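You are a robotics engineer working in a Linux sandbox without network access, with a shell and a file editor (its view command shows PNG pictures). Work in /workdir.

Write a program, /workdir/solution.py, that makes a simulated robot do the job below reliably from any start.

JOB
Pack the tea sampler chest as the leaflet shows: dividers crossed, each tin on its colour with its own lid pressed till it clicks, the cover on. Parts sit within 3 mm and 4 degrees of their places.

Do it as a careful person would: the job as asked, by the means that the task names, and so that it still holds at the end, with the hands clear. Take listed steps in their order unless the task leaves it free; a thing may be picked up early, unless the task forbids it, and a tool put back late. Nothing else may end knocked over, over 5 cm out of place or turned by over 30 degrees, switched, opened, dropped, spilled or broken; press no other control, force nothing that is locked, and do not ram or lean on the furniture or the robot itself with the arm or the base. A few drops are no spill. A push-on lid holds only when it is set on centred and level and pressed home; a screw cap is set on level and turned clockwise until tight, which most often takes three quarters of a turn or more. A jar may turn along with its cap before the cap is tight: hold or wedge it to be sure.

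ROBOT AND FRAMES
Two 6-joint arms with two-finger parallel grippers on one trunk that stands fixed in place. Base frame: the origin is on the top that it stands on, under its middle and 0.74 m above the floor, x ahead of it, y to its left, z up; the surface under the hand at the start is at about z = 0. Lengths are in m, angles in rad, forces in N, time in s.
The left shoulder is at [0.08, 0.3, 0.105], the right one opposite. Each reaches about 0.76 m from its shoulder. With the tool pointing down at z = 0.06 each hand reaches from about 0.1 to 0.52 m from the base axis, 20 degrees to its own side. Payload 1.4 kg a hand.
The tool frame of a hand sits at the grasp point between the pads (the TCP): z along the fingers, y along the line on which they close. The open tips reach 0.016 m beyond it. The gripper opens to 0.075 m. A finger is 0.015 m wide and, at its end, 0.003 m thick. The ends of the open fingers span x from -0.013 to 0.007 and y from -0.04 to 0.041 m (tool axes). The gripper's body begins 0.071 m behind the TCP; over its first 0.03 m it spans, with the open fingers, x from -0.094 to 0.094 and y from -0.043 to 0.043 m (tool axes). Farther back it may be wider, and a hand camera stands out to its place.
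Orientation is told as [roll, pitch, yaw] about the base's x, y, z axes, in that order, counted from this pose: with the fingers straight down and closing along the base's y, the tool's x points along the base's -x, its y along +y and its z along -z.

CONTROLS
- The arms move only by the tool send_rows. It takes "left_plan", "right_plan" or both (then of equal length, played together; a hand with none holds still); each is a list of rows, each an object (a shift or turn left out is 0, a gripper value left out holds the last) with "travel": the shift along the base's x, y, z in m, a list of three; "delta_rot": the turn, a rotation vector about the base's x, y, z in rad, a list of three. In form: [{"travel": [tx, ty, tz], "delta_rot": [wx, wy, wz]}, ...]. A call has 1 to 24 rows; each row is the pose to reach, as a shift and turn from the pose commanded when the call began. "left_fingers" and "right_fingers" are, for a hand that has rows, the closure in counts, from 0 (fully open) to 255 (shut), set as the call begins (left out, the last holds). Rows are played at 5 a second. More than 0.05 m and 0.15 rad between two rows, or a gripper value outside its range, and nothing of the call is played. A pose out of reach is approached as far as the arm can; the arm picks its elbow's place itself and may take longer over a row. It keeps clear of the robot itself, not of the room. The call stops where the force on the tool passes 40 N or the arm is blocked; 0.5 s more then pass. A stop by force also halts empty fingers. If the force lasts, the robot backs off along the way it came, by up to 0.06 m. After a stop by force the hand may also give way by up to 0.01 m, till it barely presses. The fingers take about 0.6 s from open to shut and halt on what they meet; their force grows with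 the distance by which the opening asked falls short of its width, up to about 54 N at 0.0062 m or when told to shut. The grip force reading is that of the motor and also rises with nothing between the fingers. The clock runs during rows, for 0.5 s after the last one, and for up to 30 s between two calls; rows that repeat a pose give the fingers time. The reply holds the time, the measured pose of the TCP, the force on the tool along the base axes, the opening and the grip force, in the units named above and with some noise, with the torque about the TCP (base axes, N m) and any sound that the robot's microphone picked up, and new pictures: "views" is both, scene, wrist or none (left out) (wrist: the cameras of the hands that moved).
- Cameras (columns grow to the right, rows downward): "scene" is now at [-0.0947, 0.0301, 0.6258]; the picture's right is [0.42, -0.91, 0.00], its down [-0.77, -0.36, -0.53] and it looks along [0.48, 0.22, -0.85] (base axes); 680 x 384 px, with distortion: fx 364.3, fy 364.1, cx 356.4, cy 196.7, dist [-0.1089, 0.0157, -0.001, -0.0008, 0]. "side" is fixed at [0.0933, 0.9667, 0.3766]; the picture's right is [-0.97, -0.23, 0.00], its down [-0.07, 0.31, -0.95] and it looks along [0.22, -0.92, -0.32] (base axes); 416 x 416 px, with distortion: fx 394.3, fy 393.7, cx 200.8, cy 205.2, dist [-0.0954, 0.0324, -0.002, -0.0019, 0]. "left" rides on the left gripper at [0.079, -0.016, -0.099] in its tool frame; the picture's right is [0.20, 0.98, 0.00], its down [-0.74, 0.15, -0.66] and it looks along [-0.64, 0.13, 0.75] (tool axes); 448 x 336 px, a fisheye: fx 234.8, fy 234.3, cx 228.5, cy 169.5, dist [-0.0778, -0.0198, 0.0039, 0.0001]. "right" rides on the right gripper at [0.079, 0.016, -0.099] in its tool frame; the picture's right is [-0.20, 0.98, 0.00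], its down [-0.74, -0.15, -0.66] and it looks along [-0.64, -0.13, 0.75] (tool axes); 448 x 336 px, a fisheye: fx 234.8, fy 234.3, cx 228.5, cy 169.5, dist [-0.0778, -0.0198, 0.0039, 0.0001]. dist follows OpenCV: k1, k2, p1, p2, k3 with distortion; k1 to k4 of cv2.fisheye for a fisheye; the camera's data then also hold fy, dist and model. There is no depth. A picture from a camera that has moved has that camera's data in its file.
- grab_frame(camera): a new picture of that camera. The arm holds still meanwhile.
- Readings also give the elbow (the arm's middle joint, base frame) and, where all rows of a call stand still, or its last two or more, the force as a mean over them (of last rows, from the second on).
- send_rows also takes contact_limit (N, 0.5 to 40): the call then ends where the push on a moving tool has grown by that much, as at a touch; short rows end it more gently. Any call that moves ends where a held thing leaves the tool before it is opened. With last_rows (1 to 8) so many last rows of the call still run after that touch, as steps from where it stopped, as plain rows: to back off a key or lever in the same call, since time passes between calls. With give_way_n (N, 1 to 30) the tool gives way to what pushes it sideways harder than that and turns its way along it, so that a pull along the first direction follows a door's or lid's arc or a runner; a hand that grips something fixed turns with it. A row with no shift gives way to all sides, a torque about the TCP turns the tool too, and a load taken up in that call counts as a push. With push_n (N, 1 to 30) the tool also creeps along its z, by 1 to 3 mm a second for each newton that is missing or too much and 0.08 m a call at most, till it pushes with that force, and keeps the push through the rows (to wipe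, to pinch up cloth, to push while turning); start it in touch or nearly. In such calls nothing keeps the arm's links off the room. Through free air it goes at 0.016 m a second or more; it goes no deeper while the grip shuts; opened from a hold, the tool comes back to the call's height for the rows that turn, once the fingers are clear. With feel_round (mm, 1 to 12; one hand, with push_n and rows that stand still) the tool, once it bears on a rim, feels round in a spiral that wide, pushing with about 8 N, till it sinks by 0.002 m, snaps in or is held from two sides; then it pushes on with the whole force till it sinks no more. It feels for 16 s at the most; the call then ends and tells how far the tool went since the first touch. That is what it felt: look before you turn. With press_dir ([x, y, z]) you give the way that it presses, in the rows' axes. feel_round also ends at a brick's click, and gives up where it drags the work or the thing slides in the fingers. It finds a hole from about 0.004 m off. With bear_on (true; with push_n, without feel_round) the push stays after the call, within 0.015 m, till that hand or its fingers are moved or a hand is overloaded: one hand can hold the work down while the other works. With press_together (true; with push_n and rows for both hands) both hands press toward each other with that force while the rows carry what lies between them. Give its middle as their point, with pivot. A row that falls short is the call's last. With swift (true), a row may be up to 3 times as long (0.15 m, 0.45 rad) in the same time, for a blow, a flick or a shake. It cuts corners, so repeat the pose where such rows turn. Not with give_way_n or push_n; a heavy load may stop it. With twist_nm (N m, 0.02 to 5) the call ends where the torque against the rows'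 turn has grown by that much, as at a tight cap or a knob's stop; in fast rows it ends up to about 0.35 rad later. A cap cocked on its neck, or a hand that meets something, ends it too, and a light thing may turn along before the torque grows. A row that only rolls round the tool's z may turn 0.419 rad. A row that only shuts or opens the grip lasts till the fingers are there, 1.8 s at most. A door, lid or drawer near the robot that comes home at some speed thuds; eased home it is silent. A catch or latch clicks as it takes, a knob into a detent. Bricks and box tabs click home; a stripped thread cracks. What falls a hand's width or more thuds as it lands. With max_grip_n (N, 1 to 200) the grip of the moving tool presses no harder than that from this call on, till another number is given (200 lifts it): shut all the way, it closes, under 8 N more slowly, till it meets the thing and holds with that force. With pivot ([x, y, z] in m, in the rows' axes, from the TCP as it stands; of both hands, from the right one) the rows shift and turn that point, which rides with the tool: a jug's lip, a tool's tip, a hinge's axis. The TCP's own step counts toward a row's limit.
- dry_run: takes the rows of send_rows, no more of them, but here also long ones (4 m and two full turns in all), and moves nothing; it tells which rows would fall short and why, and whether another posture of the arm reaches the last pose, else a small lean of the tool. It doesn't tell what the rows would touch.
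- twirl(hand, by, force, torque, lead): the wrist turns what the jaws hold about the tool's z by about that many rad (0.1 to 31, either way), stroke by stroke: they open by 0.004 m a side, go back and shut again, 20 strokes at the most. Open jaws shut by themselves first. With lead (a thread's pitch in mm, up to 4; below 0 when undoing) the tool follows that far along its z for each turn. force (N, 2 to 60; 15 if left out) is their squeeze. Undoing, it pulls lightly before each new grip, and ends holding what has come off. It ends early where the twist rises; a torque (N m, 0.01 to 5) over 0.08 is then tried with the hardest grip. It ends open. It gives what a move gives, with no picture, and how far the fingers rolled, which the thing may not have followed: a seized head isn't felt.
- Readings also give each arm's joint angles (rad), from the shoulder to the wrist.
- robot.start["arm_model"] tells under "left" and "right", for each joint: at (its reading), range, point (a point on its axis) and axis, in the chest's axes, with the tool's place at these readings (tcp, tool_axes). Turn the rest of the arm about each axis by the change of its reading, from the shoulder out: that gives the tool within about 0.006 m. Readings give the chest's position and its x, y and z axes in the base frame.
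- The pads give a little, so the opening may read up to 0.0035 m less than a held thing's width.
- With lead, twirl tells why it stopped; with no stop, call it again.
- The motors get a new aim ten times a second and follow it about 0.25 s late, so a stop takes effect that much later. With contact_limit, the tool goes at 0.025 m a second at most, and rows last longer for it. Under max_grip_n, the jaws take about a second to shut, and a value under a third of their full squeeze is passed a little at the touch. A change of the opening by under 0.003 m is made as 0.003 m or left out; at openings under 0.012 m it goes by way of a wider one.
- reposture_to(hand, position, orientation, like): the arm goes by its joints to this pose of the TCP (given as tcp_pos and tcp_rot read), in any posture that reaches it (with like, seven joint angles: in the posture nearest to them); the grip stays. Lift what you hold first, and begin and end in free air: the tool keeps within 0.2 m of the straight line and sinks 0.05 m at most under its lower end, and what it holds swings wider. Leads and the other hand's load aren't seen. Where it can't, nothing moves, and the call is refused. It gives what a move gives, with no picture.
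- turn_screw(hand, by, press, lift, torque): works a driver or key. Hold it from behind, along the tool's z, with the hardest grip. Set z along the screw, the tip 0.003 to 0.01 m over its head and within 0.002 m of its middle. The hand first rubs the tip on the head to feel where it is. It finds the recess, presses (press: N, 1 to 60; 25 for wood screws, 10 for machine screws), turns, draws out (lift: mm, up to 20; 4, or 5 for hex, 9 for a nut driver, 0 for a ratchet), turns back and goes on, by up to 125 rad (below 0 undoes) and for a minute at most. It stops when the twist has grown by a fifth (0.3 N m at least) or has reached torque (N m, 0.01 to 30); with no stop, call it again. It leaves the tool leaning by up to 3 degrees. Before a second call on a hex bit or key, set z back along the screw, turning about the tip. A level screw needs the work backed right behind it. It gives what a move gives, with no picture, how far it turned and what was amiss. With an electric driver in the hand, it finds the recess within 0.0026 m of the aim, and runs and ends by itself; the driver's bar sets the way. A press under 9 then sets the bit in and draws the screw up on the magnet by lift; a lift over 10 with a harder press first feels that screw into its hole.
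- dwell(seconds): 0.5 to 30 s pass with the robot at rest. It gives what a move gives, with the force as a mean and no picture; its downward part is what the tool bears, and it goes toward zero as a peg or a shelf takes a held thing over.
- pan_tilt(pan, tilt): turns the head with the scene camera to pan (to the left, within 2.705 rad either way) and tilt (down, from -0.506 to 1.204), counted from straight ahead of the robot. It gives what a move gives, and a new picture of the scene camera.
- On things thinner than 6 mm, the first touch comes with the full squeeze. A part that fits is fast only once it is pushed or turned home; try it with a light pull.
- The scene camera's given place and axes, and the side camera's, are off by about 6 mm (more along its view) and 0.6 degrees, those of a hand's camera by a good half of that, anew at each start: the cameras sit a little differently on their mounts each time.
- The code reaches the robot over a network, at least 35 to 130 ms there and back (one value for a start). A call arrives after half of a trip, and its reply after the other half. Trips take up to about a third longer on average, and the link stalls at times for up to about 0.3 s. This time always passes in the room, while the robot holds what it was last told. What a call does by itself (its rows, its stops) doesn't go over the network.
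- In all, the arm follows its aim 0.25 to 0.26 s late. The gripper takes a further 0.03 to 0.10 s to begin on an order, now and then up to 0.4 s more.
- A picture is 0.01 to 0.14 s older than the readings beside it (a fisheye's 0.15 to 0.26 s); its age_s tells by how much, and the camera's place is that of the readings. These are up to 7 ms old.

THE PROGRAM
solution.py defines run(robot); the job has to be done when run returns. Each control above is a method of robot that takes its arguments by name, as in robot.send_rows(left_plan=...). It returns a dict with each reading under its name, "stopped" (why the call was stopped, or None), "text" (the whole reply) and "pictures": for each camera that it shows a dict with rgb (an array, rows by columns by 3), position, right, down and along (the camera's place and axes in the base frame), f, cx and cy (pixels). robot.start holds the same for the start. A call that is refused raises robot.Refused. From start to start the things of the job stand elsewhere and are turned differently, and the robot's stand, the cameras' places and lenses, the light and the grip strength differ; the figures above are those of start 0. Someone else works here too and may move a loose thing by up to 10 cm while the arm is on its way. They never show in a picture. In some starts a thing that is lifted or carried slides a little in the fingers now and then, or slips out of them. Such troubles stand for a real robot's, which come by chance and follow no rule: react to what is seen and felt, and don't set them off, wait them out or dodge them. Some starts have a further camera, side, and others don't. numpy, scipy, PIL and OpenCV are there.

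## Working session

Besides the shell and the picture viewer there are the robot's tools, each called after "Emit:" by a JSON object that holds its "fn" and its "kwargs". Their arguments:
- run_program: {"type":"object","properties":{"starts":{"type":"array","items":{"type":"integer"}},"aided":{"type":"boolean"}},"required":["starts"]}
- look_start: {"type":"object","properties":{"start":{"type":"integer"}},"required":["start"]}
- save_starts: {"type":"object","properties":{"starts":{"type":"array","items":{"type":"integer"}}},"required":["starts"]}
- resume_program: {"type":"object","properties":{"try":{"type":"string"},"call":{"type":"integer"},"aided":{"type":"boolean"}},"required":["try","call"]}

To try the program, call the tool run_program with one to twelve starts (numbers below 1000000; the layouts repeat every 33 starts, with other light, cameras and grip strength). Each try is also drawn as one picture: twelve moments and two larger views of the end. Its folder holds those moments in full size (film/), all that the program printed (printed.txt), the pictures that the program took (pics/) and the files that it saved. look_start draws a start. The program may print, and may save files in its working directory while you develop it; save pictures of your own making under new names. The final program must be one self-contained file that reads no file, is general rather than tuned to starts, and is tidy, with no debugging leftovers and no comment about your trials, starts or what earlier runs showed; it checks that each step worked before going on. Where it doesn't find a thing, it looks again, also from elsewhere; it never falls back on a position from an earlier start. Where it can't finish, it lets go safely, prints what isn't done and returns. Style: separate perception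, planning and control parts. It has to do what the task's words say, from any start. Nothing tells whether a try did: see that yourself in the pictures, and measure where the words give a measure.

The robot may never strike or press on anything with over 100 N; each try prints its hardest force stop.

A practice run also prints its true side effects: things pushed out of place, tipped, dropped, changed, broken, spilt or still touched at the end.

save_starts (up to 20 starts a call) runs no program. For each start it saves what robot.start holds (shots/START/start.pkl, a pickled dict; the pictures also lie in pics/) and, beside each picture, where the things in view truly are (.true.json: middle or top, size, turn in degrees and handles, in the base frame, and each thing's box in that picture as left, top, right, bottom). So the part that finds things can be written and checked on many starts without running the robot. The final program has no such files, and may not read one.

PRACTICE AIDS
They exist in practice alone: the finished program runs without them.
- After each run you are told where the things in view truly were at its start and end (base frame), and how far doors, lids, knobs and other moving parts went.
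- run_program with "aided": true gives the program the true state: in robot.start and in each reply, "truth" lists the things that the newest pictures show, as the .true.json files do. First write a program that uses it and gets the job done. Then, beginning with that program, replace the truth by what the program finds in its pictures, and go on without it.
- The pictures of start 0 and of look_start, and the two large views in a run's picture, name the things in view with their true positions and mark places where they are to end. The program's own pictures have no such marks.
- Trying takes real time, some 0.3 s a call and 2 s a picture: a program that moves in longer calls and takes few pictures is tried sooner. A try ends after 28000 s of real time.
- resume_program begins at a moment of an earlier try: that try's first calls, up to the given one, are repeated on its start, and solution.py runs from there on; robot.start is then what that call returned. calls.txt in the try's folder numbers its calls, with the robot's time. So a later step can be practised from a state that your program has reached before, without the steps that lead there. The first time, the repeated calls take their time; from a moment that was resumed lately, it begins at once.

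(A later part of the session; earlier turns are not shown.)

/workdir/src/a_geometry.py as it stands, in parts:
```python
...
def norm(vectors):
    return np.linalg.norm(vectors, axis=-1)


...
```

Emit:
{"fn": "run_program", "kwargs": {"starts": [114,115,116,117,118,120,121,122,123,124,125,126], "aided": false}}

```text
start 114: the program ran to its end; ended at 555 s after 404 calls; force stops 0; side effects: none; picture: runs/045_start114/film.png
truly, at the start (base frame, m): sampler chest middle [0.32, 0.115, 0.021], turned 89.0 degrees; dark divider middle [0.141, 0.236, 0.025], turned -85.0 degrees; pale divider middle [0.193, 0.241, 0.025], turned -85.0 degrees; red tea tin middle [0.326, -0.051, 0.029], turned -166.0 degrees; yellow tea tin middle [0.225, -0.028, 0.029], turned -80.0 degrees; green tea tin middle [0.53, -0.168, 0.029], turned -136.0 degrees; blue tea tin middle [0.15, 0.118, 0.029], turned 170.0 degrees; chest cover middle [0.398, 0.324, 0.035], turned -94.0 degrees; red tin lid middle [0.463, 0.016, 0.008], turned -179.0 degrees; yellow tin lid middle [0.367, -0.27, 0.008], turned 39.0 degrees; green tin lid middle [0.238, -0.183, 0.008], turned 90.0 degrees; blue tin lid middle [0.27, -0.27, 0.008], turned -12.0 degrees; divider block middle [0.167, 0.239, 0.01], turned -85.0 degrees; leaflet middle [0.633, 0.112, 0.133], turned -97.0 degrees
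truly, at the end (base frame, m): sampler chest middle [0.32, 0.115, 0.021], turned 89.0 degrees; dark divider middle [0.319, 0.116, 0.025], turned -91.0 degrees; pale divider middle [0.319, 0.115, 0.025], turned -1.0 degrees; red tea tin middle [0.289, 0.083, 0.037], turned -137.0 degrees; yellow tea tin middle [0.29, 0.148, 0.037], turned -96.0 degrees; green tea tin middle [0.348, 0.082, 0.037], turned -122.0 degrees; blue tea tin middle [0.351, 0.147, 0.037], turned -85.0 degrees; chest cover middle [0.319, 0.115, 0.065], turned -91.0 degrees; red tin lid middle [0.289, 0.083, 0.063], turned 150.0 degrees; yellow tin lid middle [0.29, 0.148, 0.063], turned 83.0 degrees; green tin lid middle [0.348, 0.082, 0.063], turned 104.0 degrees; blue tin lid middle [0.351, 0.147, 0.063], turned 47.0 degrees; divider block middle [0.165, 0.239, 0.01], turned -85.0 degrees
The blue lid: the right arm cannot get down to it.

start 115: the program ran to its end; ended at 507 s after 372 calls; force stops 0; side effects: none; picture: runs/045_start115/film.png
truly, at the start (base frame, m): sampler chest middle [0.293, -0.011, 0.021], turned -173.0 degrees; dark divider middle [0.147, 0.216, 0.025], turned -94.0 degrees; pale divider middle [0.198, 0.213, 0.025], turned -94.0 degrees; red tea tin middle [0.344, -0.394, 0.029], turned 76.0 degrees; yellow tea tin middle [0.119, -0.064, 0.029], turned -118.0 degrees; green tea tin middle [0.105, 0.03, 0.029], turned 114.0 degrees; blue tea tin middle [0.549, -0.284, 0.029], turned -130.0 degrees; chest cover middle [0.355, 0.203, 0.035], turned 98.0 degrees; red tin lid middle [0.24, -0.47, 0.008], turned -55.0 degrees; yellow tin lid middle [0.345, -0.261, 0.008], turned -156.0 degrees; green tin lid middle [0.218, -0.238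, 0.008], turned -42.0 degrees; blue tin lid middle [0.319, -0.151, 0.008], turned 126.0 degrees; divider block middle [0.172, 0.214, 0.01], turned -94.0 degrees; leaflet middle [0.579, -0.008, 0.133], turned -96.0 degrees
truly, at the end (base frame, m): sampler chest middle [0.293, -0.011, 0.021], turned -173.0 degrees; dark divider middle [0.292, -0.011, 0.025], turned -173.0 degrees; pale divider middle [0.292, -0.011, 0.025], turned -83.0 degrees; red tea tin middle [0.328, -0.038, 0.037], turned 113.0 degrees; yellow tea tin middle [0.264, -0.045, 0.037], turned -171.0 degrees; green tea tin middle [0.321, 0.024, 0.037], turned 121.0 degrees; blue tea tin middle [0.256, 0.014, 0.037], turned -107.0 degrees; chest cover middle [0.292, -0.01, 0.065], turned 7.0 degrees; red tin lid middle [0.328, -0.038, 0.063], turned 42.0 degrees; yellow tin lid middle [0.264, -0.045, 0.063], turned -119.0 degrees; green tin lid middle [0.321, 0.024, 0.063], turned 10.0 degrees; blue tin lid middle [0.256, 0.014, 0.063], turned 164.0 degrees; divider block middle [0.173, 0.214, 0.01], turned -95.0 degrees

start 116: the program ran to its end; ended at 560 s after 395 calls; force stops 0; side effects: none; picture: runs/045_start116/film.png
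truly, at the start (base frame, m): sampler chest middle [0.336, 0.124, 0.021], turned -68.0 degrees; dark divider middle [0.164, 0.34, 0.025], turned -66.0 degrees; pale divider middle [0.211, 0.361, 0.025], turned -66.0 degrees; red tea tin middle [0.155, 0.194, 0.029], turned -34.0 degrees; yellow tea tin middle [0.127, -0.021, 0.029], turned 94.0 degrees; green tea tin middle [0.371, -0.025, 0.029], turned -91.0 degrees; blue tea tin middle [0.443, -0.136, 0.029], turned 21.0 degrees; chest cover middle [0.393, 0.397, 0.035], turned -93.0 degrees; red tin lid middle [0.308, -0.29, 0.008], turned -174.0 degrees; yellow tin lid middle [0.336, -0.124, 0.008], turned 125.0 degrees; green tin lid middle [0.195, -0.203, 0.008], turned 0.0 degrees; blue tin lid middle [0.137, -0.108, 0.008], turned 74.0 degrees; leaflet middle [0.6, 0.232, 0.133], turned -94.0 degrees; divider block middle [0.187, 0.35, 0.01], turned -66.0 degrees
truly, at the end (base frame, m): sampler chest middle [0.336, 0.124, 0.021], turned -68.0 degrees; dark divider middle [0.337, 0.124, 0.025], turned -67.0 degrees; pale divider middle [0.337, 0.124, 0.025], turned 23.0 degrees; red tea tin middle [0.352, 0.167, 0.037], turned -71.0 degrees; yellow tea tin middle [0.377, 0.106, 0.037], turned 118.0 degrees; green tea tin middle [0.296, 0.143, 0.037], turned -54.0 degrees; blue tea tin middle [0.321, 0.082, 0.037], turned 58.0 degrees; chest cover middle [0.337, 0.124, 0.065], turned -68.0 degrees; red tin lid middle [0.352, 0.167, 0.063], turned -103.0 degrees; yellow tin lid middle [0.377, 0.106, 0.063], turned 163.0 degrees; green tin lid middle [0.296, 0.143, 0.063], turned 67.0 degrees; blue tin lid middle [0.321, 0.082, 0.063], turned 38.0 degrees; divider block middle [0.186, 0.35, 0.01],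 turned -65.0 degrees

start 117: the program ran to its end; ended at 535 s after 394 calls; force stops 0; side effects: none; picture: runs/045_start117/film.png
truly, at the start (base frame, m): sampler chest middle [0.299, 0.112, 0.021], turned -98.0 degrees; dark divider middle [0.167, 0.361, 0.025], turned -79.0 degrees; pale divider middle [0.218, 0.371, 0.025], turned -79.0 degrees; red tea tin middle [0.214, -0.045, 0.029], turned 100.0 degrees; yellow tea tin middle [0.12, 0.19, 0.029], turned 118.0 degrees; green tea tin middle [0.439, 0.134, 0.029], turned 121.0 degrees; blue tea tin middle [0.434, -0.169, 0.029], turned 117.0 degrees; chest cover middle [0.38, 0.357, 0.035], turned -94.0 degrees; red tin lid middle [0.169, -0.27, 0.008], turned 37.0 degrees; yellow tin lid middle [0.448, -0.073, 0.008], turned -126.0 degrees; green tin lid middle [0.287, -0.173, 0.008], turned -54.0 degrees; blue tin lid middle [0.338, -0.043, 0.008], turned 52.0 degrees; divider block middle [0.192, 0.366, 0.01], turned -79.0 degrees; leaflet middle [0.623, 0.052, 0.133], turned -83.0 degrees
truly, at the end (base frame, m): sampler chest middle [0.299, 0.112, 0.021], turned -98.0 degrees; dark divider middle [0.298, 0.113, 0.025], turned 82.0 degrees; pale divider middle [0.299, 0.112, 0.025], turned 172.0 degrees; red tea tin middle [0.334, 0.14, 0.037], turned 136.0 degrees; yellow tea tin middle [0.325, 0.075, 0.037], turned 65.0 degrees; green tea tin middle [0.273, 0.149, 0.037], turned 128.0 degrees; blue tea tin middle [0.264, 0.085, 0.037], turned 139.0 degrees; chest cover middle [0.298, 0.112, 0.065], turned -98.0 degrees; red tin lid middle [0.334, 0.14, 0.063], turned 164.0 degrees; yellow tin lid middle [0.325, 0.075, 0.063], turned -120.0 degrees; green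 tin lid middle [0.273, 0.149, 0.063], turned -45.0 degrees; blue tin lid middle [0.264, 0.085, 0.063], turned 44.0 degrees; divider block middle [0.188, 0.364, 0.01], turned -78.0 degrees

start 118: the program ran to its end; ended at 561 s after 401 calls; force stops 0; side effects: none; picture: runs/045_start118/film.png
truly, at the start (base frame, m): sampler chest middle [0.331, 0.071, 0.021], turned 15.0 degrees; dark divider middle [0.204, 0.236, 0.025], turned -58.0 degrees; pale divider middle [0.249, 0.263, 0.025], turned -58.0 degrees; red tea tin middle [0.097, -0.077, 0.029], turned -125.0 degrees; yellow tea tin middle [0.436, -0.087, 0.029], turned 65.0 degrees; green tea tin middle [0.549, -0.2, 0.029], turned 15.0 degrees; blue tea tin middle [0.148, 0.015, 0.029], turned 139.0 degrees; chest cover middle [0.416, 0.281, 0.035], turned 88.0 degrees; red tin lid middle [0.301, -0.17, 0.008], turned -154.0 degrees; yellow tin lid middle [0.195, -0.088, 0.008], turned -108.0 degrees; green tin lid middle [0.16, -0.184, 0.008], turned -46.0 degrees; blue tin lid middle [0.231, -0.284, 0.008], turned 79.0 degrees; divider block middle [0.227, 0.249, 0.01], turned -58.0 degrees; leaflet middle [0.637, 0.07, 0.133], turned -98.0 degrees
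truly, at the end (base frame, m): sampler chest middle [0.331, 0.071, 0.021], turned 15.0 degrees; dark divider middle [0.332, 0.071, 0.025], turned 15.0 degrees; pale divider middle [0.332, 0.072, 0.025], turned -75.0 degrees; red tea tin middle [0.292, 0.092, 0.037], turned -89.0 degrees; yellow tea tin middle [0.355, 0.109, 0.037], turned 65.0 degrees; green tea tin middle [0.307, 0.032, 0.037], turned 75.0 degrees; blue tea tin middle [0.37, 0.05, 0.037], turned -175.0 degrees; chest cover middle [0.33, 0.072, 0.065], turned 15.0 degrees; red tin lid middle [0.292, 0.092, 0.063], turned -124.0 degrees; yellow tin lid middle [0.355, 0.109, 0.063], turned -108.0 degrees; green tin lid middle [0.307, 0.032, 0.063], turned 0.0 degrees; blue tin lid middle [0.37, 0.05, 0.063], turned 169.0 degrees; divider block middle [0.225, 0.248, 0.01], turned -58.0 degrees
The red tin: stopped in row 6 (left hand): the held thing left the tool; the commanded pose is now the measured one.

start 120: the program ran to its end; ended at 528 s after 384 calls; force stops 0; side effects: none; picture: runs/045_start120/film.png
truly, at the start (base frame, m): sampler chest middle [0.31, 0.115, 0.021], turned -81.0 degrees; dark divider middle [0.208, 0.3, 0.025], turned -78.0 degrees; pale divider middle [0.259, 0.311, 0.025], turned -78.0 degrees; red tea tin middle [0.133, 0.183, 0.029], turned 52.0 degrees; yellow tea tin middle [0.277, -0.16, 0.029], turned -151.0 degrees; green tea tin middle [0.41, -0.104, 0.029], turned 154.0 degrees; blue tea tin middle [0.601, -0.146, 0.029], turned -70.0 degrees; chest cover middle [0.406, 0.338, 0.035], turned -74.0 degrees; red tin lid middle [0.442, 0.02, 0.008], turned 169.0 degrees; yellow tin lid middle [0.478, -0.194, 0.008], turned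 101.0 degrees; green tin lid middle [0.171, -0.052, 0.008], turned 127.0 degrees; blue tin lid middle [0.377, -0.31, 0.008], turned 103.0 degrees; divider block middle [0.233, 0.305, 0.01], turned -78.0 degrees; leaflet middle [0.62, 0.133, 0.133], turned -88.0 degrees
truly, at the end (base frame, m): sampler chest middle [0.31, 0.115, 0.021], turned -81.0 degrees; dark divider middle [0.31, 0.116, 0.025], turned -81.0 degrees; pale divider middle [0.31, 0.115, 0.025], turned 9.0 degrees; red tea tin middle [0.336, 0.152, 0.037], turned 61.0 degrees; yellow tea tin middle [0.345, 0.087, 0.037], turned -112.0 degrees; green tea tin middle [0.274, 0.142, 0.037], turned 163.0 degrees; blue tea tin middle [0.284, 0.077, 0.037], turned -46.0 degrees; chest cover middle [0.309, 0.115, 0.065], turned -82.0 degrees; red tin lid middle [0.336, 0.152, 0.063], turned 148.0 degrees; yellow tin lid middle [0.345, 0.087, 0.063], turned 140.0 degrees; green tin lid middle [0.274, 0.142, 0.063], turned 106.0 degrees; blue tin lid middle [0.284, 0.077, 0.063], turned 157.0 degrees; divider block middle [0.232, 0.305, 0.01], turned -78.0 degrees

start 121: the program ran to its end; ended at 602 s after 418 calls; force stops 0; side effects: none; picture: runs/045_start121/film.png
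truly, at the start (base frame, m): sampler chest middle [0.201, 0.175, 0.021], turned -12.0 degrees; dark divider middle [0.157, 0.407, 0.025], turned -111.0 degrees; pale divider middle [0.205, 0.389, 0.025], turned -111.0 degrees; red tea tin middle [0.262, -0.213, 0.029], turned 125.0 degrees; yellow tea tin middle [0.26, -0.063, 0.029], turned -32.0 degrees; green tea tin middle [0.356, 0.294, 0.029], turned -16.0 degrees; blue tea tin middle [0.061, 0.09, 0.029], turned -95.0 degrees; chest cover middle [0.362, 0.507, 0.035], turned 146.0 degrees; red tin lid middle [0.367, 0.132, 0.008], turned 171.0 degrees; yellow tin lid middle [0.138, 0.001, 0.008], turned 41.0 degrees; green tin lid middle [0.028, -0.124, 0.008], turned 161.0 degrees; blue tin lid middle [0.405, -0.022, 0.008], turned 161.0 degrees; leaflet middle [0.581, 0.118, 0.133], turned -83.0 degrees; divider block middle [0.181, 0.398, 0.01], turned -111.0 degrees
truly, at the end (base frame, m): sampler chest middle [0.201, 0.175, 0.021], turned -12.0 degrees; dark divider middle [0.201, 0.175, 0.025], turned 168.0 degrees; pale divider middle [0.201, 0.176, 0.025], turned 78.0 degrees; red tea tin middle [0.176, 0.211, 0.037], turned -173.0 degrees; yellow tea tin middle [0.24, 0.198, 0.037], turned 0.0 degrees; green tea tin middle [0.162, 0.152, 0.037], turned -103.0 degrees; blue tea tin middle [0.226, 0.139, 0.037], turned -122.0 degrees; chest cover middle [0.201, 0.175, 0.065], turned -13.0 degrees; red tin lid middle [0.176, 0.211, 0.063], turned -127.0 degrees; yellow tin lid middle [0.24, 0.198, 0.063], turned 61.0 degrees; green tin lid middle [0.162, 0.152, 0.063], turned 73.0 degrees; blue tin lid middle [0.226, 0.139, 0.063], turned 149.0 degrees; divider block middle [0.18, 0.398, 0.01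], turned -110.0 degrees
The red lid: it did not click.

start 122: the program ran to its end; ended at 572 s after 400 calls; force stops 0; side effects: none; picture: runs/045_start122/film.png
truly, at the start (base frame, m): sampler chest middle [0.24, 0.158, 0.021], turned 89.0 degrees; dark divider middle [0.202, 0.357, 0.025], turned -92.0 degrees; pale divider middle [0.254, 0.355, 0.025], turned -92.0 degrees; red tea tin middle [0.411, 0.156, 0.029], turned 109.0 degrees; yellow tea tin middle [0.402, -0.088, 0.029], turned 177.0 degrees; green tea tin middle [0.526, -0.148, 0.029], turned -82.0 degrees; blue tea tin middle [0.214, -0.131, 0.029], turned -148.0 degrees; chest cover middle [0.407, 0.382, 0.035], turned 99.0 degrees; red tin lid middle [0.432, -0.004, 0.008], turned -115.0 degrees; yellow tin lid middle [0.31, -0.013, 0.008], turned -23.0 degrees; green tin lid middle [0.21, -0.261, 0.008], turned 64.0 degrees; blue tin lid middle [0.426, -0.175, 0.008], turned -145.0 degrees; divider block middle [0.228, 0.356, 0.01], turned -92.0 degrees; leaflet middle [0.64, 0.166, 0.133], turned -99.0 degrees
truly, at the end (base frame, m): sampler chest middle [0.238, 0.158, 0.021], turned 90.0 degrees; dark divider middle [0.238, 0.158, 0.025], turned 90.0 degrees; pale divider middle [0.238, 0.158, 0.025], turned 180.0 degrees; red tea tin middle [0.206, 0.127, 0.037], turned 63.0 degrees; yellow tea tin middle [0.208, 0.19, 0.037], turned -138.0 degrees; green tea tin middle [0.267, 0.125, 0.037], turned -68.0 degrees; blue tea tin middle [0.268, 0.192, 0.037], turned -118.0 degrees; chest cover middle [0.238, 0.158, 0.065], turned 89.0 degrees; red tin lid middle [0.206, 0.127, 0.063], turned -116.0 degrees; yellow tin lid middle [0.208, 0.19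, 0.063], turned 81.0 degrees; green tin lid middle [0.267, 0.125, 0.063], turned 123.0 degrees; blue tin lid middle [0.268, 0.192, 0.063], turned -116.0 degrees; divider block middle [0.224, 0.356, 0.01], turned -92.0 degrees

start 123: the program ran to its end; ended at 549 s after 398 calls; force stops 0; side effects: none; picture: runs/045_start123/film.png
truly, at the start (base frame, m): sampler chest middle [0.361, 0.358, 0.021], turned 173.0 degrees; dark divider middle [0.122, 0.424, 0.025], turned -86.0 degrees; pale divider middle [0.174, 0.427, 0.025], turned -86.0 degrees; red tea tin middle [0.302, 0.21, 0.029], turned -146.0 degrees; yellow tea tin middle [0.182, 0.263, 0.029], turned -76.0 degrees; green tea tin middle [0.14, 0.112, 0.029], turned -13.0 degrees; blue tea tin middle [0.431, 0.102, 0.029], turned -98.0 degrees; chest cover middle [0.387, 0.541, 0.035], turned -95.0 degrees; red tin lid middle [0.466, 0.201, 0.008], turned -95.0 degrees; yellow tin lid middle [0.383, -0.039, 0.008], turned 26.0 degrees; green tin lid middle [0.099, 0.019, 0.008], turned -103.0 degrees; blue tin lid middle [0.302, 0.119, 0.008], turned -88.0 degrees; leaflet middle [0.611, 0.403, 0.133], turned -89.0 degrees; divider block middle [0.148, 0.426, 0.01], turned -86.0 degrees
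truly, at the end (base frame, m): sampler chest middle [0.361, 0.359, 0.021], turned 173.0 degrees; dark divider middle [0.362, 0.358, 0.025], turned 173.0 degrees; pale divider middle [0.361, 0.358, 0.025], turned -96.0 degrees; red tea tin middle [0.39, 0.324, 0.037], turned -123.0 degrees; yellow tea tin middle [0.325, 0.332, 0.037], turned -83.0 degrees; green tea tin middle [0.397, 0.385, 0.037], turned 115.0 degrees; blue tea tin middle [0.332, 0.393, 0.037], turned -30.0 degrees; chest cover middle [0.361, 0.358, 0.065], turned 173.0 degrees; red tin lid middle [0.39, 0.324, 0.063], turned -132.0 degrees; yellow tin lid middle [0.325, 0.332, 0.063], turned 123.0 degrees; green tin lid middle [0.397, 0.385, 0.063], turned 101.0 degrees; blue tin lid middle [0.332, 0.393, 0.063], turned -20.0 degrees; divider block middle [0.146, 0.425, 0.01], turned -85.0 degrees

start 124: the program ran to its end; ended at 595 s after 416 calls; force stops 0; side effects: none; picture: runs/045_start124/film.png
truly, at the start (base frame, m): sampler chest middle [0.303, -0.05, 0.021], turned -87.0 degrees; dark divider middle [0.119, 0.116, 0.025], turned -114.0 degrees; pale divider middle [0.166, 0.094, 0.025], turned -114.0 degrees; red tea tin middle [0.283, -0.218, 0.029], turned 54.0 degrees; yellow tea tin middle [0.381, -0.23, 0.029], turned 145.0 degrees; green tea tin middle [0.306, -0.408, 0.029], turned 107.0 degrees; blue tea tin middle [0.418, -0.357, 0.029], turned -26.0 degrees; chest cover middle [0.385, 0.202, 0.035], turned -101.0 degrees; red tin lid middle [0.455, -0.063, 0.008], turned -96.0 degrees; yellow tin lid middle [0.14, -0.422, 0.008], turned -3.0 degrees; green tin lid middle [0.134, -0.124, 0.008], turned 135.0 degrees; blue tin lid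 middle [0.174, -0.279, 0.008], turned 35.0 degrees; leaflet middle [0.617, -0.09, 0.133], turned -94.0 degrees; divider block middle [0.143, 0.105, 0.01], turned -114.0 degrees
truly, at the end (base frame, m): sampler chest middle [0.303, -0.05, 0.021], turned -87.0 degrees; dark divider middle [0.303, -0.051, 0.025], turned -87.0 degrees; pale divider middle [0.303, -0.05, 0.025], turned -177.0 degrees; red tea tin middle [0.332, -0.017, 0.037], turned 57.0 degrees; yellow tea tin middle [0.335, -0.081, 0.037], turned -167.0 degrees; green tea tin middle [0.271, -0.019, 0.037], turned 155.0 degrees; blue tea tin middle [0.274, -0.085, 0.037], turned 38.0 degrees; chest cover middle [0.303, -0.051, 0.065], turned -87.0 degrees; red tin lid middle [0.332, -0.017, 0.063], turned -93.0 degrees; yellow tin lid middle [0.335, -0.081, 0.063], turned -45.0 degrees; green tin lid middle [0.271, -0.019, 0.063], turned 123.0 degrees; blue tin lid middle [0.274, -0.085, 0.063], turned 37.0 degrees; divider block middle [0.14, 0.106, 0.01], turned -114.0 degrees

start 125: the program ran to its end; ended at 528 s after 395 calls; force stops 0; side effects: none; picture: runs/045_start125/film.png
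truly, at the start (base frame, m): sampler chest middle [0.312, -0.134, 0.021], turned -92.0 degrees; dark divider middle [0.177, 0.089, 0.025], turned -105.0 degrees; pale divider middle [0.227, 0.076, 0.025], turned -105.0 degrees; red tea tin middle [0.254, -0.474, 0.029], turned -137.0 degrees; yellow tea tin middle [0.346, -0.375, 0.029], turned -117.0 degrees; green tea tin middle [0.474, -0.133, 0.029], turned -179.0 degrees; blue tea tin middle [0.159, -0.247, 0.029], turned 102.0 degrees; chest cover middle [0.416, 0.074, 0.035], turned -100.0 degrees; red tin lid middle [0.161, -0.082, 0.008], turned -86.0 degrees; yellow tin lid middle [0.127, -0.551, 0.008], turned 82.0 degrees; green tin lid middle [0.483, -0.398, 0.008], turned -110.0 degrees; blue tin lid middle [0.068, -0.466, 0.008], turned -152.0 degrees; leaflet middle [0.635, -0.12, 0.133], turned -87.0 degrees; divider block middle [0.202, 0.083, 0.01], turned -105.0 degrees
truly, at the end (base frame, m): sampler chest middle [0.312, -0.134, 0.021], turned -92.0 degrees; dark divider middle [0.312, -0.135, 0.025], turned -92.0 degrees; pale divider middle [0.312, -0.135, 0.025], turned 178.0 degrees; red tea tin middle [0.343, -0.103, 0.037], turned -79.0 degrees; yellow tea tin middle [0.341, -0.169, 0.037], turned -29.0 degrees; green tea tin middle [0.283, -0.102, 0.037], turned -167.0 degrees; blue tea tin middle [0.281, -0.166, 0.037], turned 70.0 degrees; chest cover middle [0.313, -0.134, 0.065], turned -92.0 degrees; red tin lid middle [0.343, -0.103, 0.063], turned -102.0 degrees; yellow tin lid middle [0.341, -0.169, 0.063], turned -160.0 degrees; green tin lid middle [0.283, -0.102, 0.063], turned -67.0 degrees; blue tin lid middle [0.281, -0.166, 0.063], turned 10.0 degrees; divider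 block middle [0.204, 0.082, 0.01], turned -105.0 degrees

start 126: the program ran to its end; ended at 645 s after 459 calls; force stops 0; side effects: none; picture: runs/045_start126/film.png
truly, at the start (base frame, m): sampler chest middle [0.226, 0.155, 0.021], turned -179.0 degrees; dark divider middle [0.181, 0.319, 0.025], turned -62.0 degrees; pale divider middle [0.227, 0.344, 0.025], turned -62.0 degrees; red tea tin middle [0.269, -0.068, 0.029], turned 71.0 degrees; yellow tea tin middle [0.155, -0.038, 0.029], turned 59.0 degrees; green tea tin middle [0.411, 0.097, 0.029], turned 179.0 degrees; blue tea tin middle [0.225, -0.15, 0.029], turned 179.0 degrees; chest cover middle [0.388, 0.333, 0.035], turned -98.0 degrees; red tin lid middle [0.361, -0.104, 0.008], turned -99.0 degrees; yellow tin lid middle [0.329, -0.186, 0.008], turned 95.0 degrees; green tin lid middle [0.47, -0.22, 0.008], turned -178.0 degrees; blue tin lid middle [0.264, -0.273, 0.008], turned -89.0 degrees; divider block middle [0.204, 0.332, 0.01], turned -62.0 degrees; leaflet middle [0.612, 0.049, 0.133], turned -82.0 degrees
truly, at the end (base frame, m): sampler chest middle [0.227, 0.155, 0.021], turned -178.0 degrees; dark divider middle [0.226, 0.155, 0.025], turned 2.0 degrees; pale divider middle [0.227, 0.155, 0.025], turned -88.0 degrees; red tea tin middle [0.26, 0.125, 0.037], turned 57.0 degrees; yellow tea tin middle [0.196, 0.123, 0.037], turned 120.0 degrees; green tea tin middle [0.258, 0.186, 0.037], turned 137.0 degrees; blue tea tin middle [0.193, 0.184, 0.037], turned -165.0 degrees; chest cover middle [0.226, 0.154, 0.065], turned -179.0 degrees; red tin lid middle [0.26, 0.125, 0.063], turned -83.0 degrees; yellow tin lid middle [0.196, 0.123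, 0.063], turned 127.0 degrees; green tin lid middle [0.258, 0.186, 0.063], turned -146.0 degrees; blue tin lid middle [0.193, 0.184, 0.063], turned 3.0 degrees; divider block middle [0.2, 0.33, 0.01], turned -62.0 degrees
The blue tin: the left arm cannot get down to it.
The blue lid: the right arm cannot get down to it.
The blue lid: it did not click.
```

```bash
cd /workdir; ls runs/045_start114; cat > tools/chk.py <<'E'
import sys,numpy as np
SP=np.array([(-32.75,30.75),(32.75,30.75),(-32.75,-30.75),(32.75,-30.75)])
def w(a,p): return abs((a+p/2)%p-p/2)
for l in sys.stdin:
    if not l.strip(): continue
    v=[float(x) for x in l.replace('|',' ').split()]; s=int(v[0]); c=np.array(v[1:3]); a=v[3]
    R=np.array([[np.cos(np.radians(a)),np.sin(np.radians(a))],[-np.sin(np.radians(a)),np.cos(np.radians(a))]])
    d,p,t,cv=v[4:7],v[7:10],np.array(v[10:18]).reshape(4,2),v[18:21]
    n=lambda q:np.hypot(*(np.array(q[:2])-c))
    print(s,'dark %.1f mm %d deg'%(n(d),w(d[2]-a,180)),'pale %.1f mm %d deg'%(n(p),w(p[2]-a-90,180)),'tins',np.linalg.norm((t-c)@R.T-SP,axis=1).round(1),'cover %.1f mm %d deg'%(n(cv),w(cv[2]-a,180)))
E
python3 tools/chk.py <<'E'
114 320 115 89 | 319 116 -91 | 319 115 -1 | 289 83 290 148 348 82 351 147 | 319 115 -91
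115 293 -11 -173 | 292 -11 -173 | 292 -11 -83 | 328 -38 264 -45 321 24 256 14 | 292 -10 7
116 336 124 -68 | 337 124 -67 | 337 124 23 | 352 167 377 106 296 143 321 82 | 337 124 -68
117 299 112 -98 | 298 113 82 | 299 112 172 | 334 140 325 75 273 149 264 85 | 298 112 -98
118 331 71 15 | 332 71 15 | 332 72 -75 | 292 92 355 109 307 32 370 50 | 330 72 15
120 310 115 -81 | 310 116 -81 | 310 115 9 | 336 152 345 87 274 142 284 77 | 309 115 -82
121 201 175 -12 | 201 175 168 | 201 176 78 | 176 211 240 198 162 152 226 139 | 201 175 -13
122 238 158 90 | 238 158 90 | 238 158 180 | 206 127 208 190 267 125 268 192 | 238 158 89
123 361 359 173 | 362 358 173 | 361 358 -96 | 390 324 325 332 397 385 332 393 | 361 358 173
124 303 -50 -87 | 303 -51 -87 | 303 -50 -177 | 332 -17 335 -81 271 -19 274 -85 | 303 -51 -87
125 312 -134 -92 | 312 -135 -92 | 312 -135 178 | 343 -103 341 -169 283 -102 281 -166 | 313 -134 -92
126 227 155 -178 | 226 155 2 | 227 155 -88 | 260 125 196 123 258 186 193 184 | 226 154 -179
E
for s in 114 115 116 117 118 120 121 122 123 124 125 126; do echo $s $(grep -ci 'snap' runs/045_start$s/calls.txt) $(cat runs/045_start$s/printed.txt | wc -l); done; tail -3 runs/045_start121/calls.txt
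```

```text
calls.txt
film
film.png
pics
printed.txt
solution.py
114 dark 1.4 mm 0 deg pale 1.0 mm 0 deg tins [0.4 0.3 2.2 0.4] cover 1.0 mm 0 deg
115 dark 1.0 mm 0 deg pale 1.0 mm 0 deg tins [1.3 0.6 0.9 1.7] cover 1.4 mm 0 deg
116 dark 1.0 mm 1 deg pale 1.0 mm 1 deg tins [1.1 0.9 0.8 1.2] cover 1.0 mm 0 deg
117 dark 1.4 mm 0 deg pale 0.0 mm 0 deg tins [0.2 0.3 0.3 1.2] cover 1.0 mm 0 deg
118 dark 1.0 mm 0 deg pale 1.4 mm 0 deg tins [0.6 0.4 0.9 0.6] cover 1.4 mm 0 deg
120 dark 1.0 mm 0 deg pale 0.0 mm 0 deg tins [0.8 0.7 0.7 1.1] cover 1.0 mm 1 deg
121 dark 0.0 mm 0 deg pale 1.0 mm 0 deg tins [1.1 0.6 0.6 1.1] cover 0.0 mm 1 deg
122 dark 0.0 mm 0 deg pale 0.0 mm 0 deg tins [2.2 1.1 1.8 1.5] cover 0.0 mm 1 deg
123 dark 1.4 mm 0 deg pale 1.0 mm 1 deg tins [0.5 0.5 0.6 0.6] cover 1.0 mm 0 deg
124 dark 1.0 mm 0 deg pale 0.0 mm 0 deg tins [1.3 0.4 0.4 0.7] cover 1.0 mm 0 deg
125 dark 1.0 mm 0 deg pale 1.0 mm 0 deg tins [1.1 1.3 1.9 0.9] cover 1.0 mm 0 deg
126 dark 1.0 mm 0 deg pale 0.0 mm 0 deg tins [0.9 0.7 1.1 0.6] cover 1.4 mm 1 deg
114 0 1
115 0 0
116 0 0
117 0 0
118 0 1
120 0 0
121 0 1
122 0 0
123 0 0
124 0 0
125 0 0
126 0 3
416 594.8 s dry_run
417 600.2 s send_rows
418 601.8 s send_rows
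```

View /workdir/runs/045_start118/film.png

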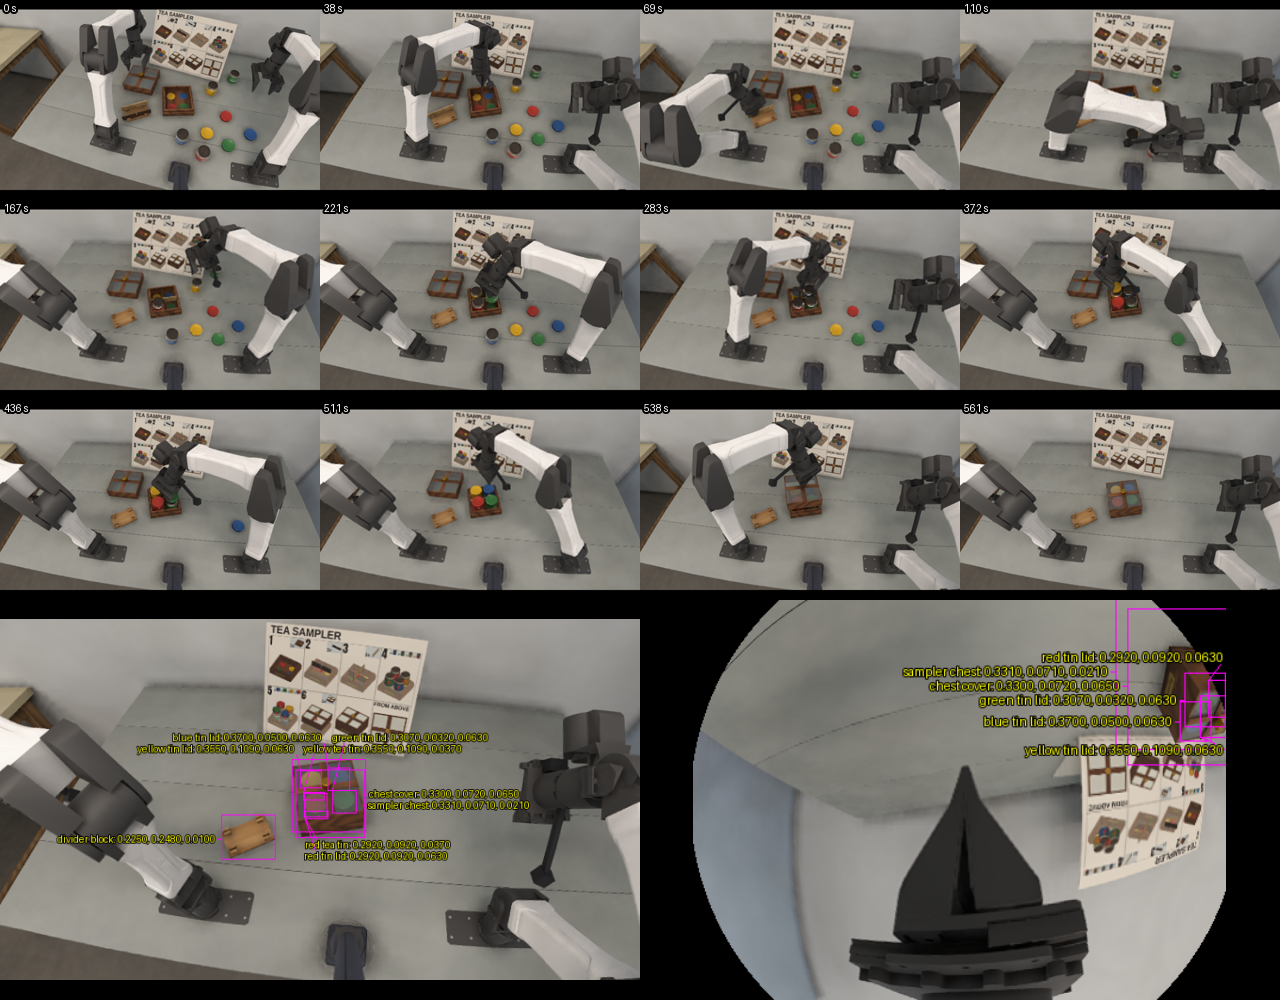

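```bash
cd /workdir; grep -h SETBACK runs/039*/notes.txt runs/040*/notes.txt runs/041*/notes.txt | sed 's/.*SETBACK//; s/The [a-z]* \(lid\|tin\|divider\)/\1/; s/row [0-9]*//; s/\(left\|right\) \(hand\|arm\)/X/' | cut -c1-80 | sort | uniq -c | sort -rn; grep -l 'did not click' runs/0[34]*/notes.txt; md5sum solution.py
```

```text
      9  divider it is not to be found
      7  tin stopped in  (X): the held thing left the tool; the commanded pose is now th
      3  lid the X cannot get down to it
      3  The cover stopped in  (X): the held thing left the tool; the commanded pose is 
      2  tin the X cannot get down to it
      2  lid it did not click
      1  lid stopped in  (X): the arm was blocked (hand on something outside); the comma
      1  lid a pose is out of the X's reach
      1  divider the fingers did not get round it
      1  divider it does not go in
      1  divider it cannot be brought to its seat
runs/039_start88/notes.txt
runs/040_start93/notes.txt
runs/044_start284/notes.txt
c3ed285f0d37d2fd6870ef529ea1493f  solution.py
```

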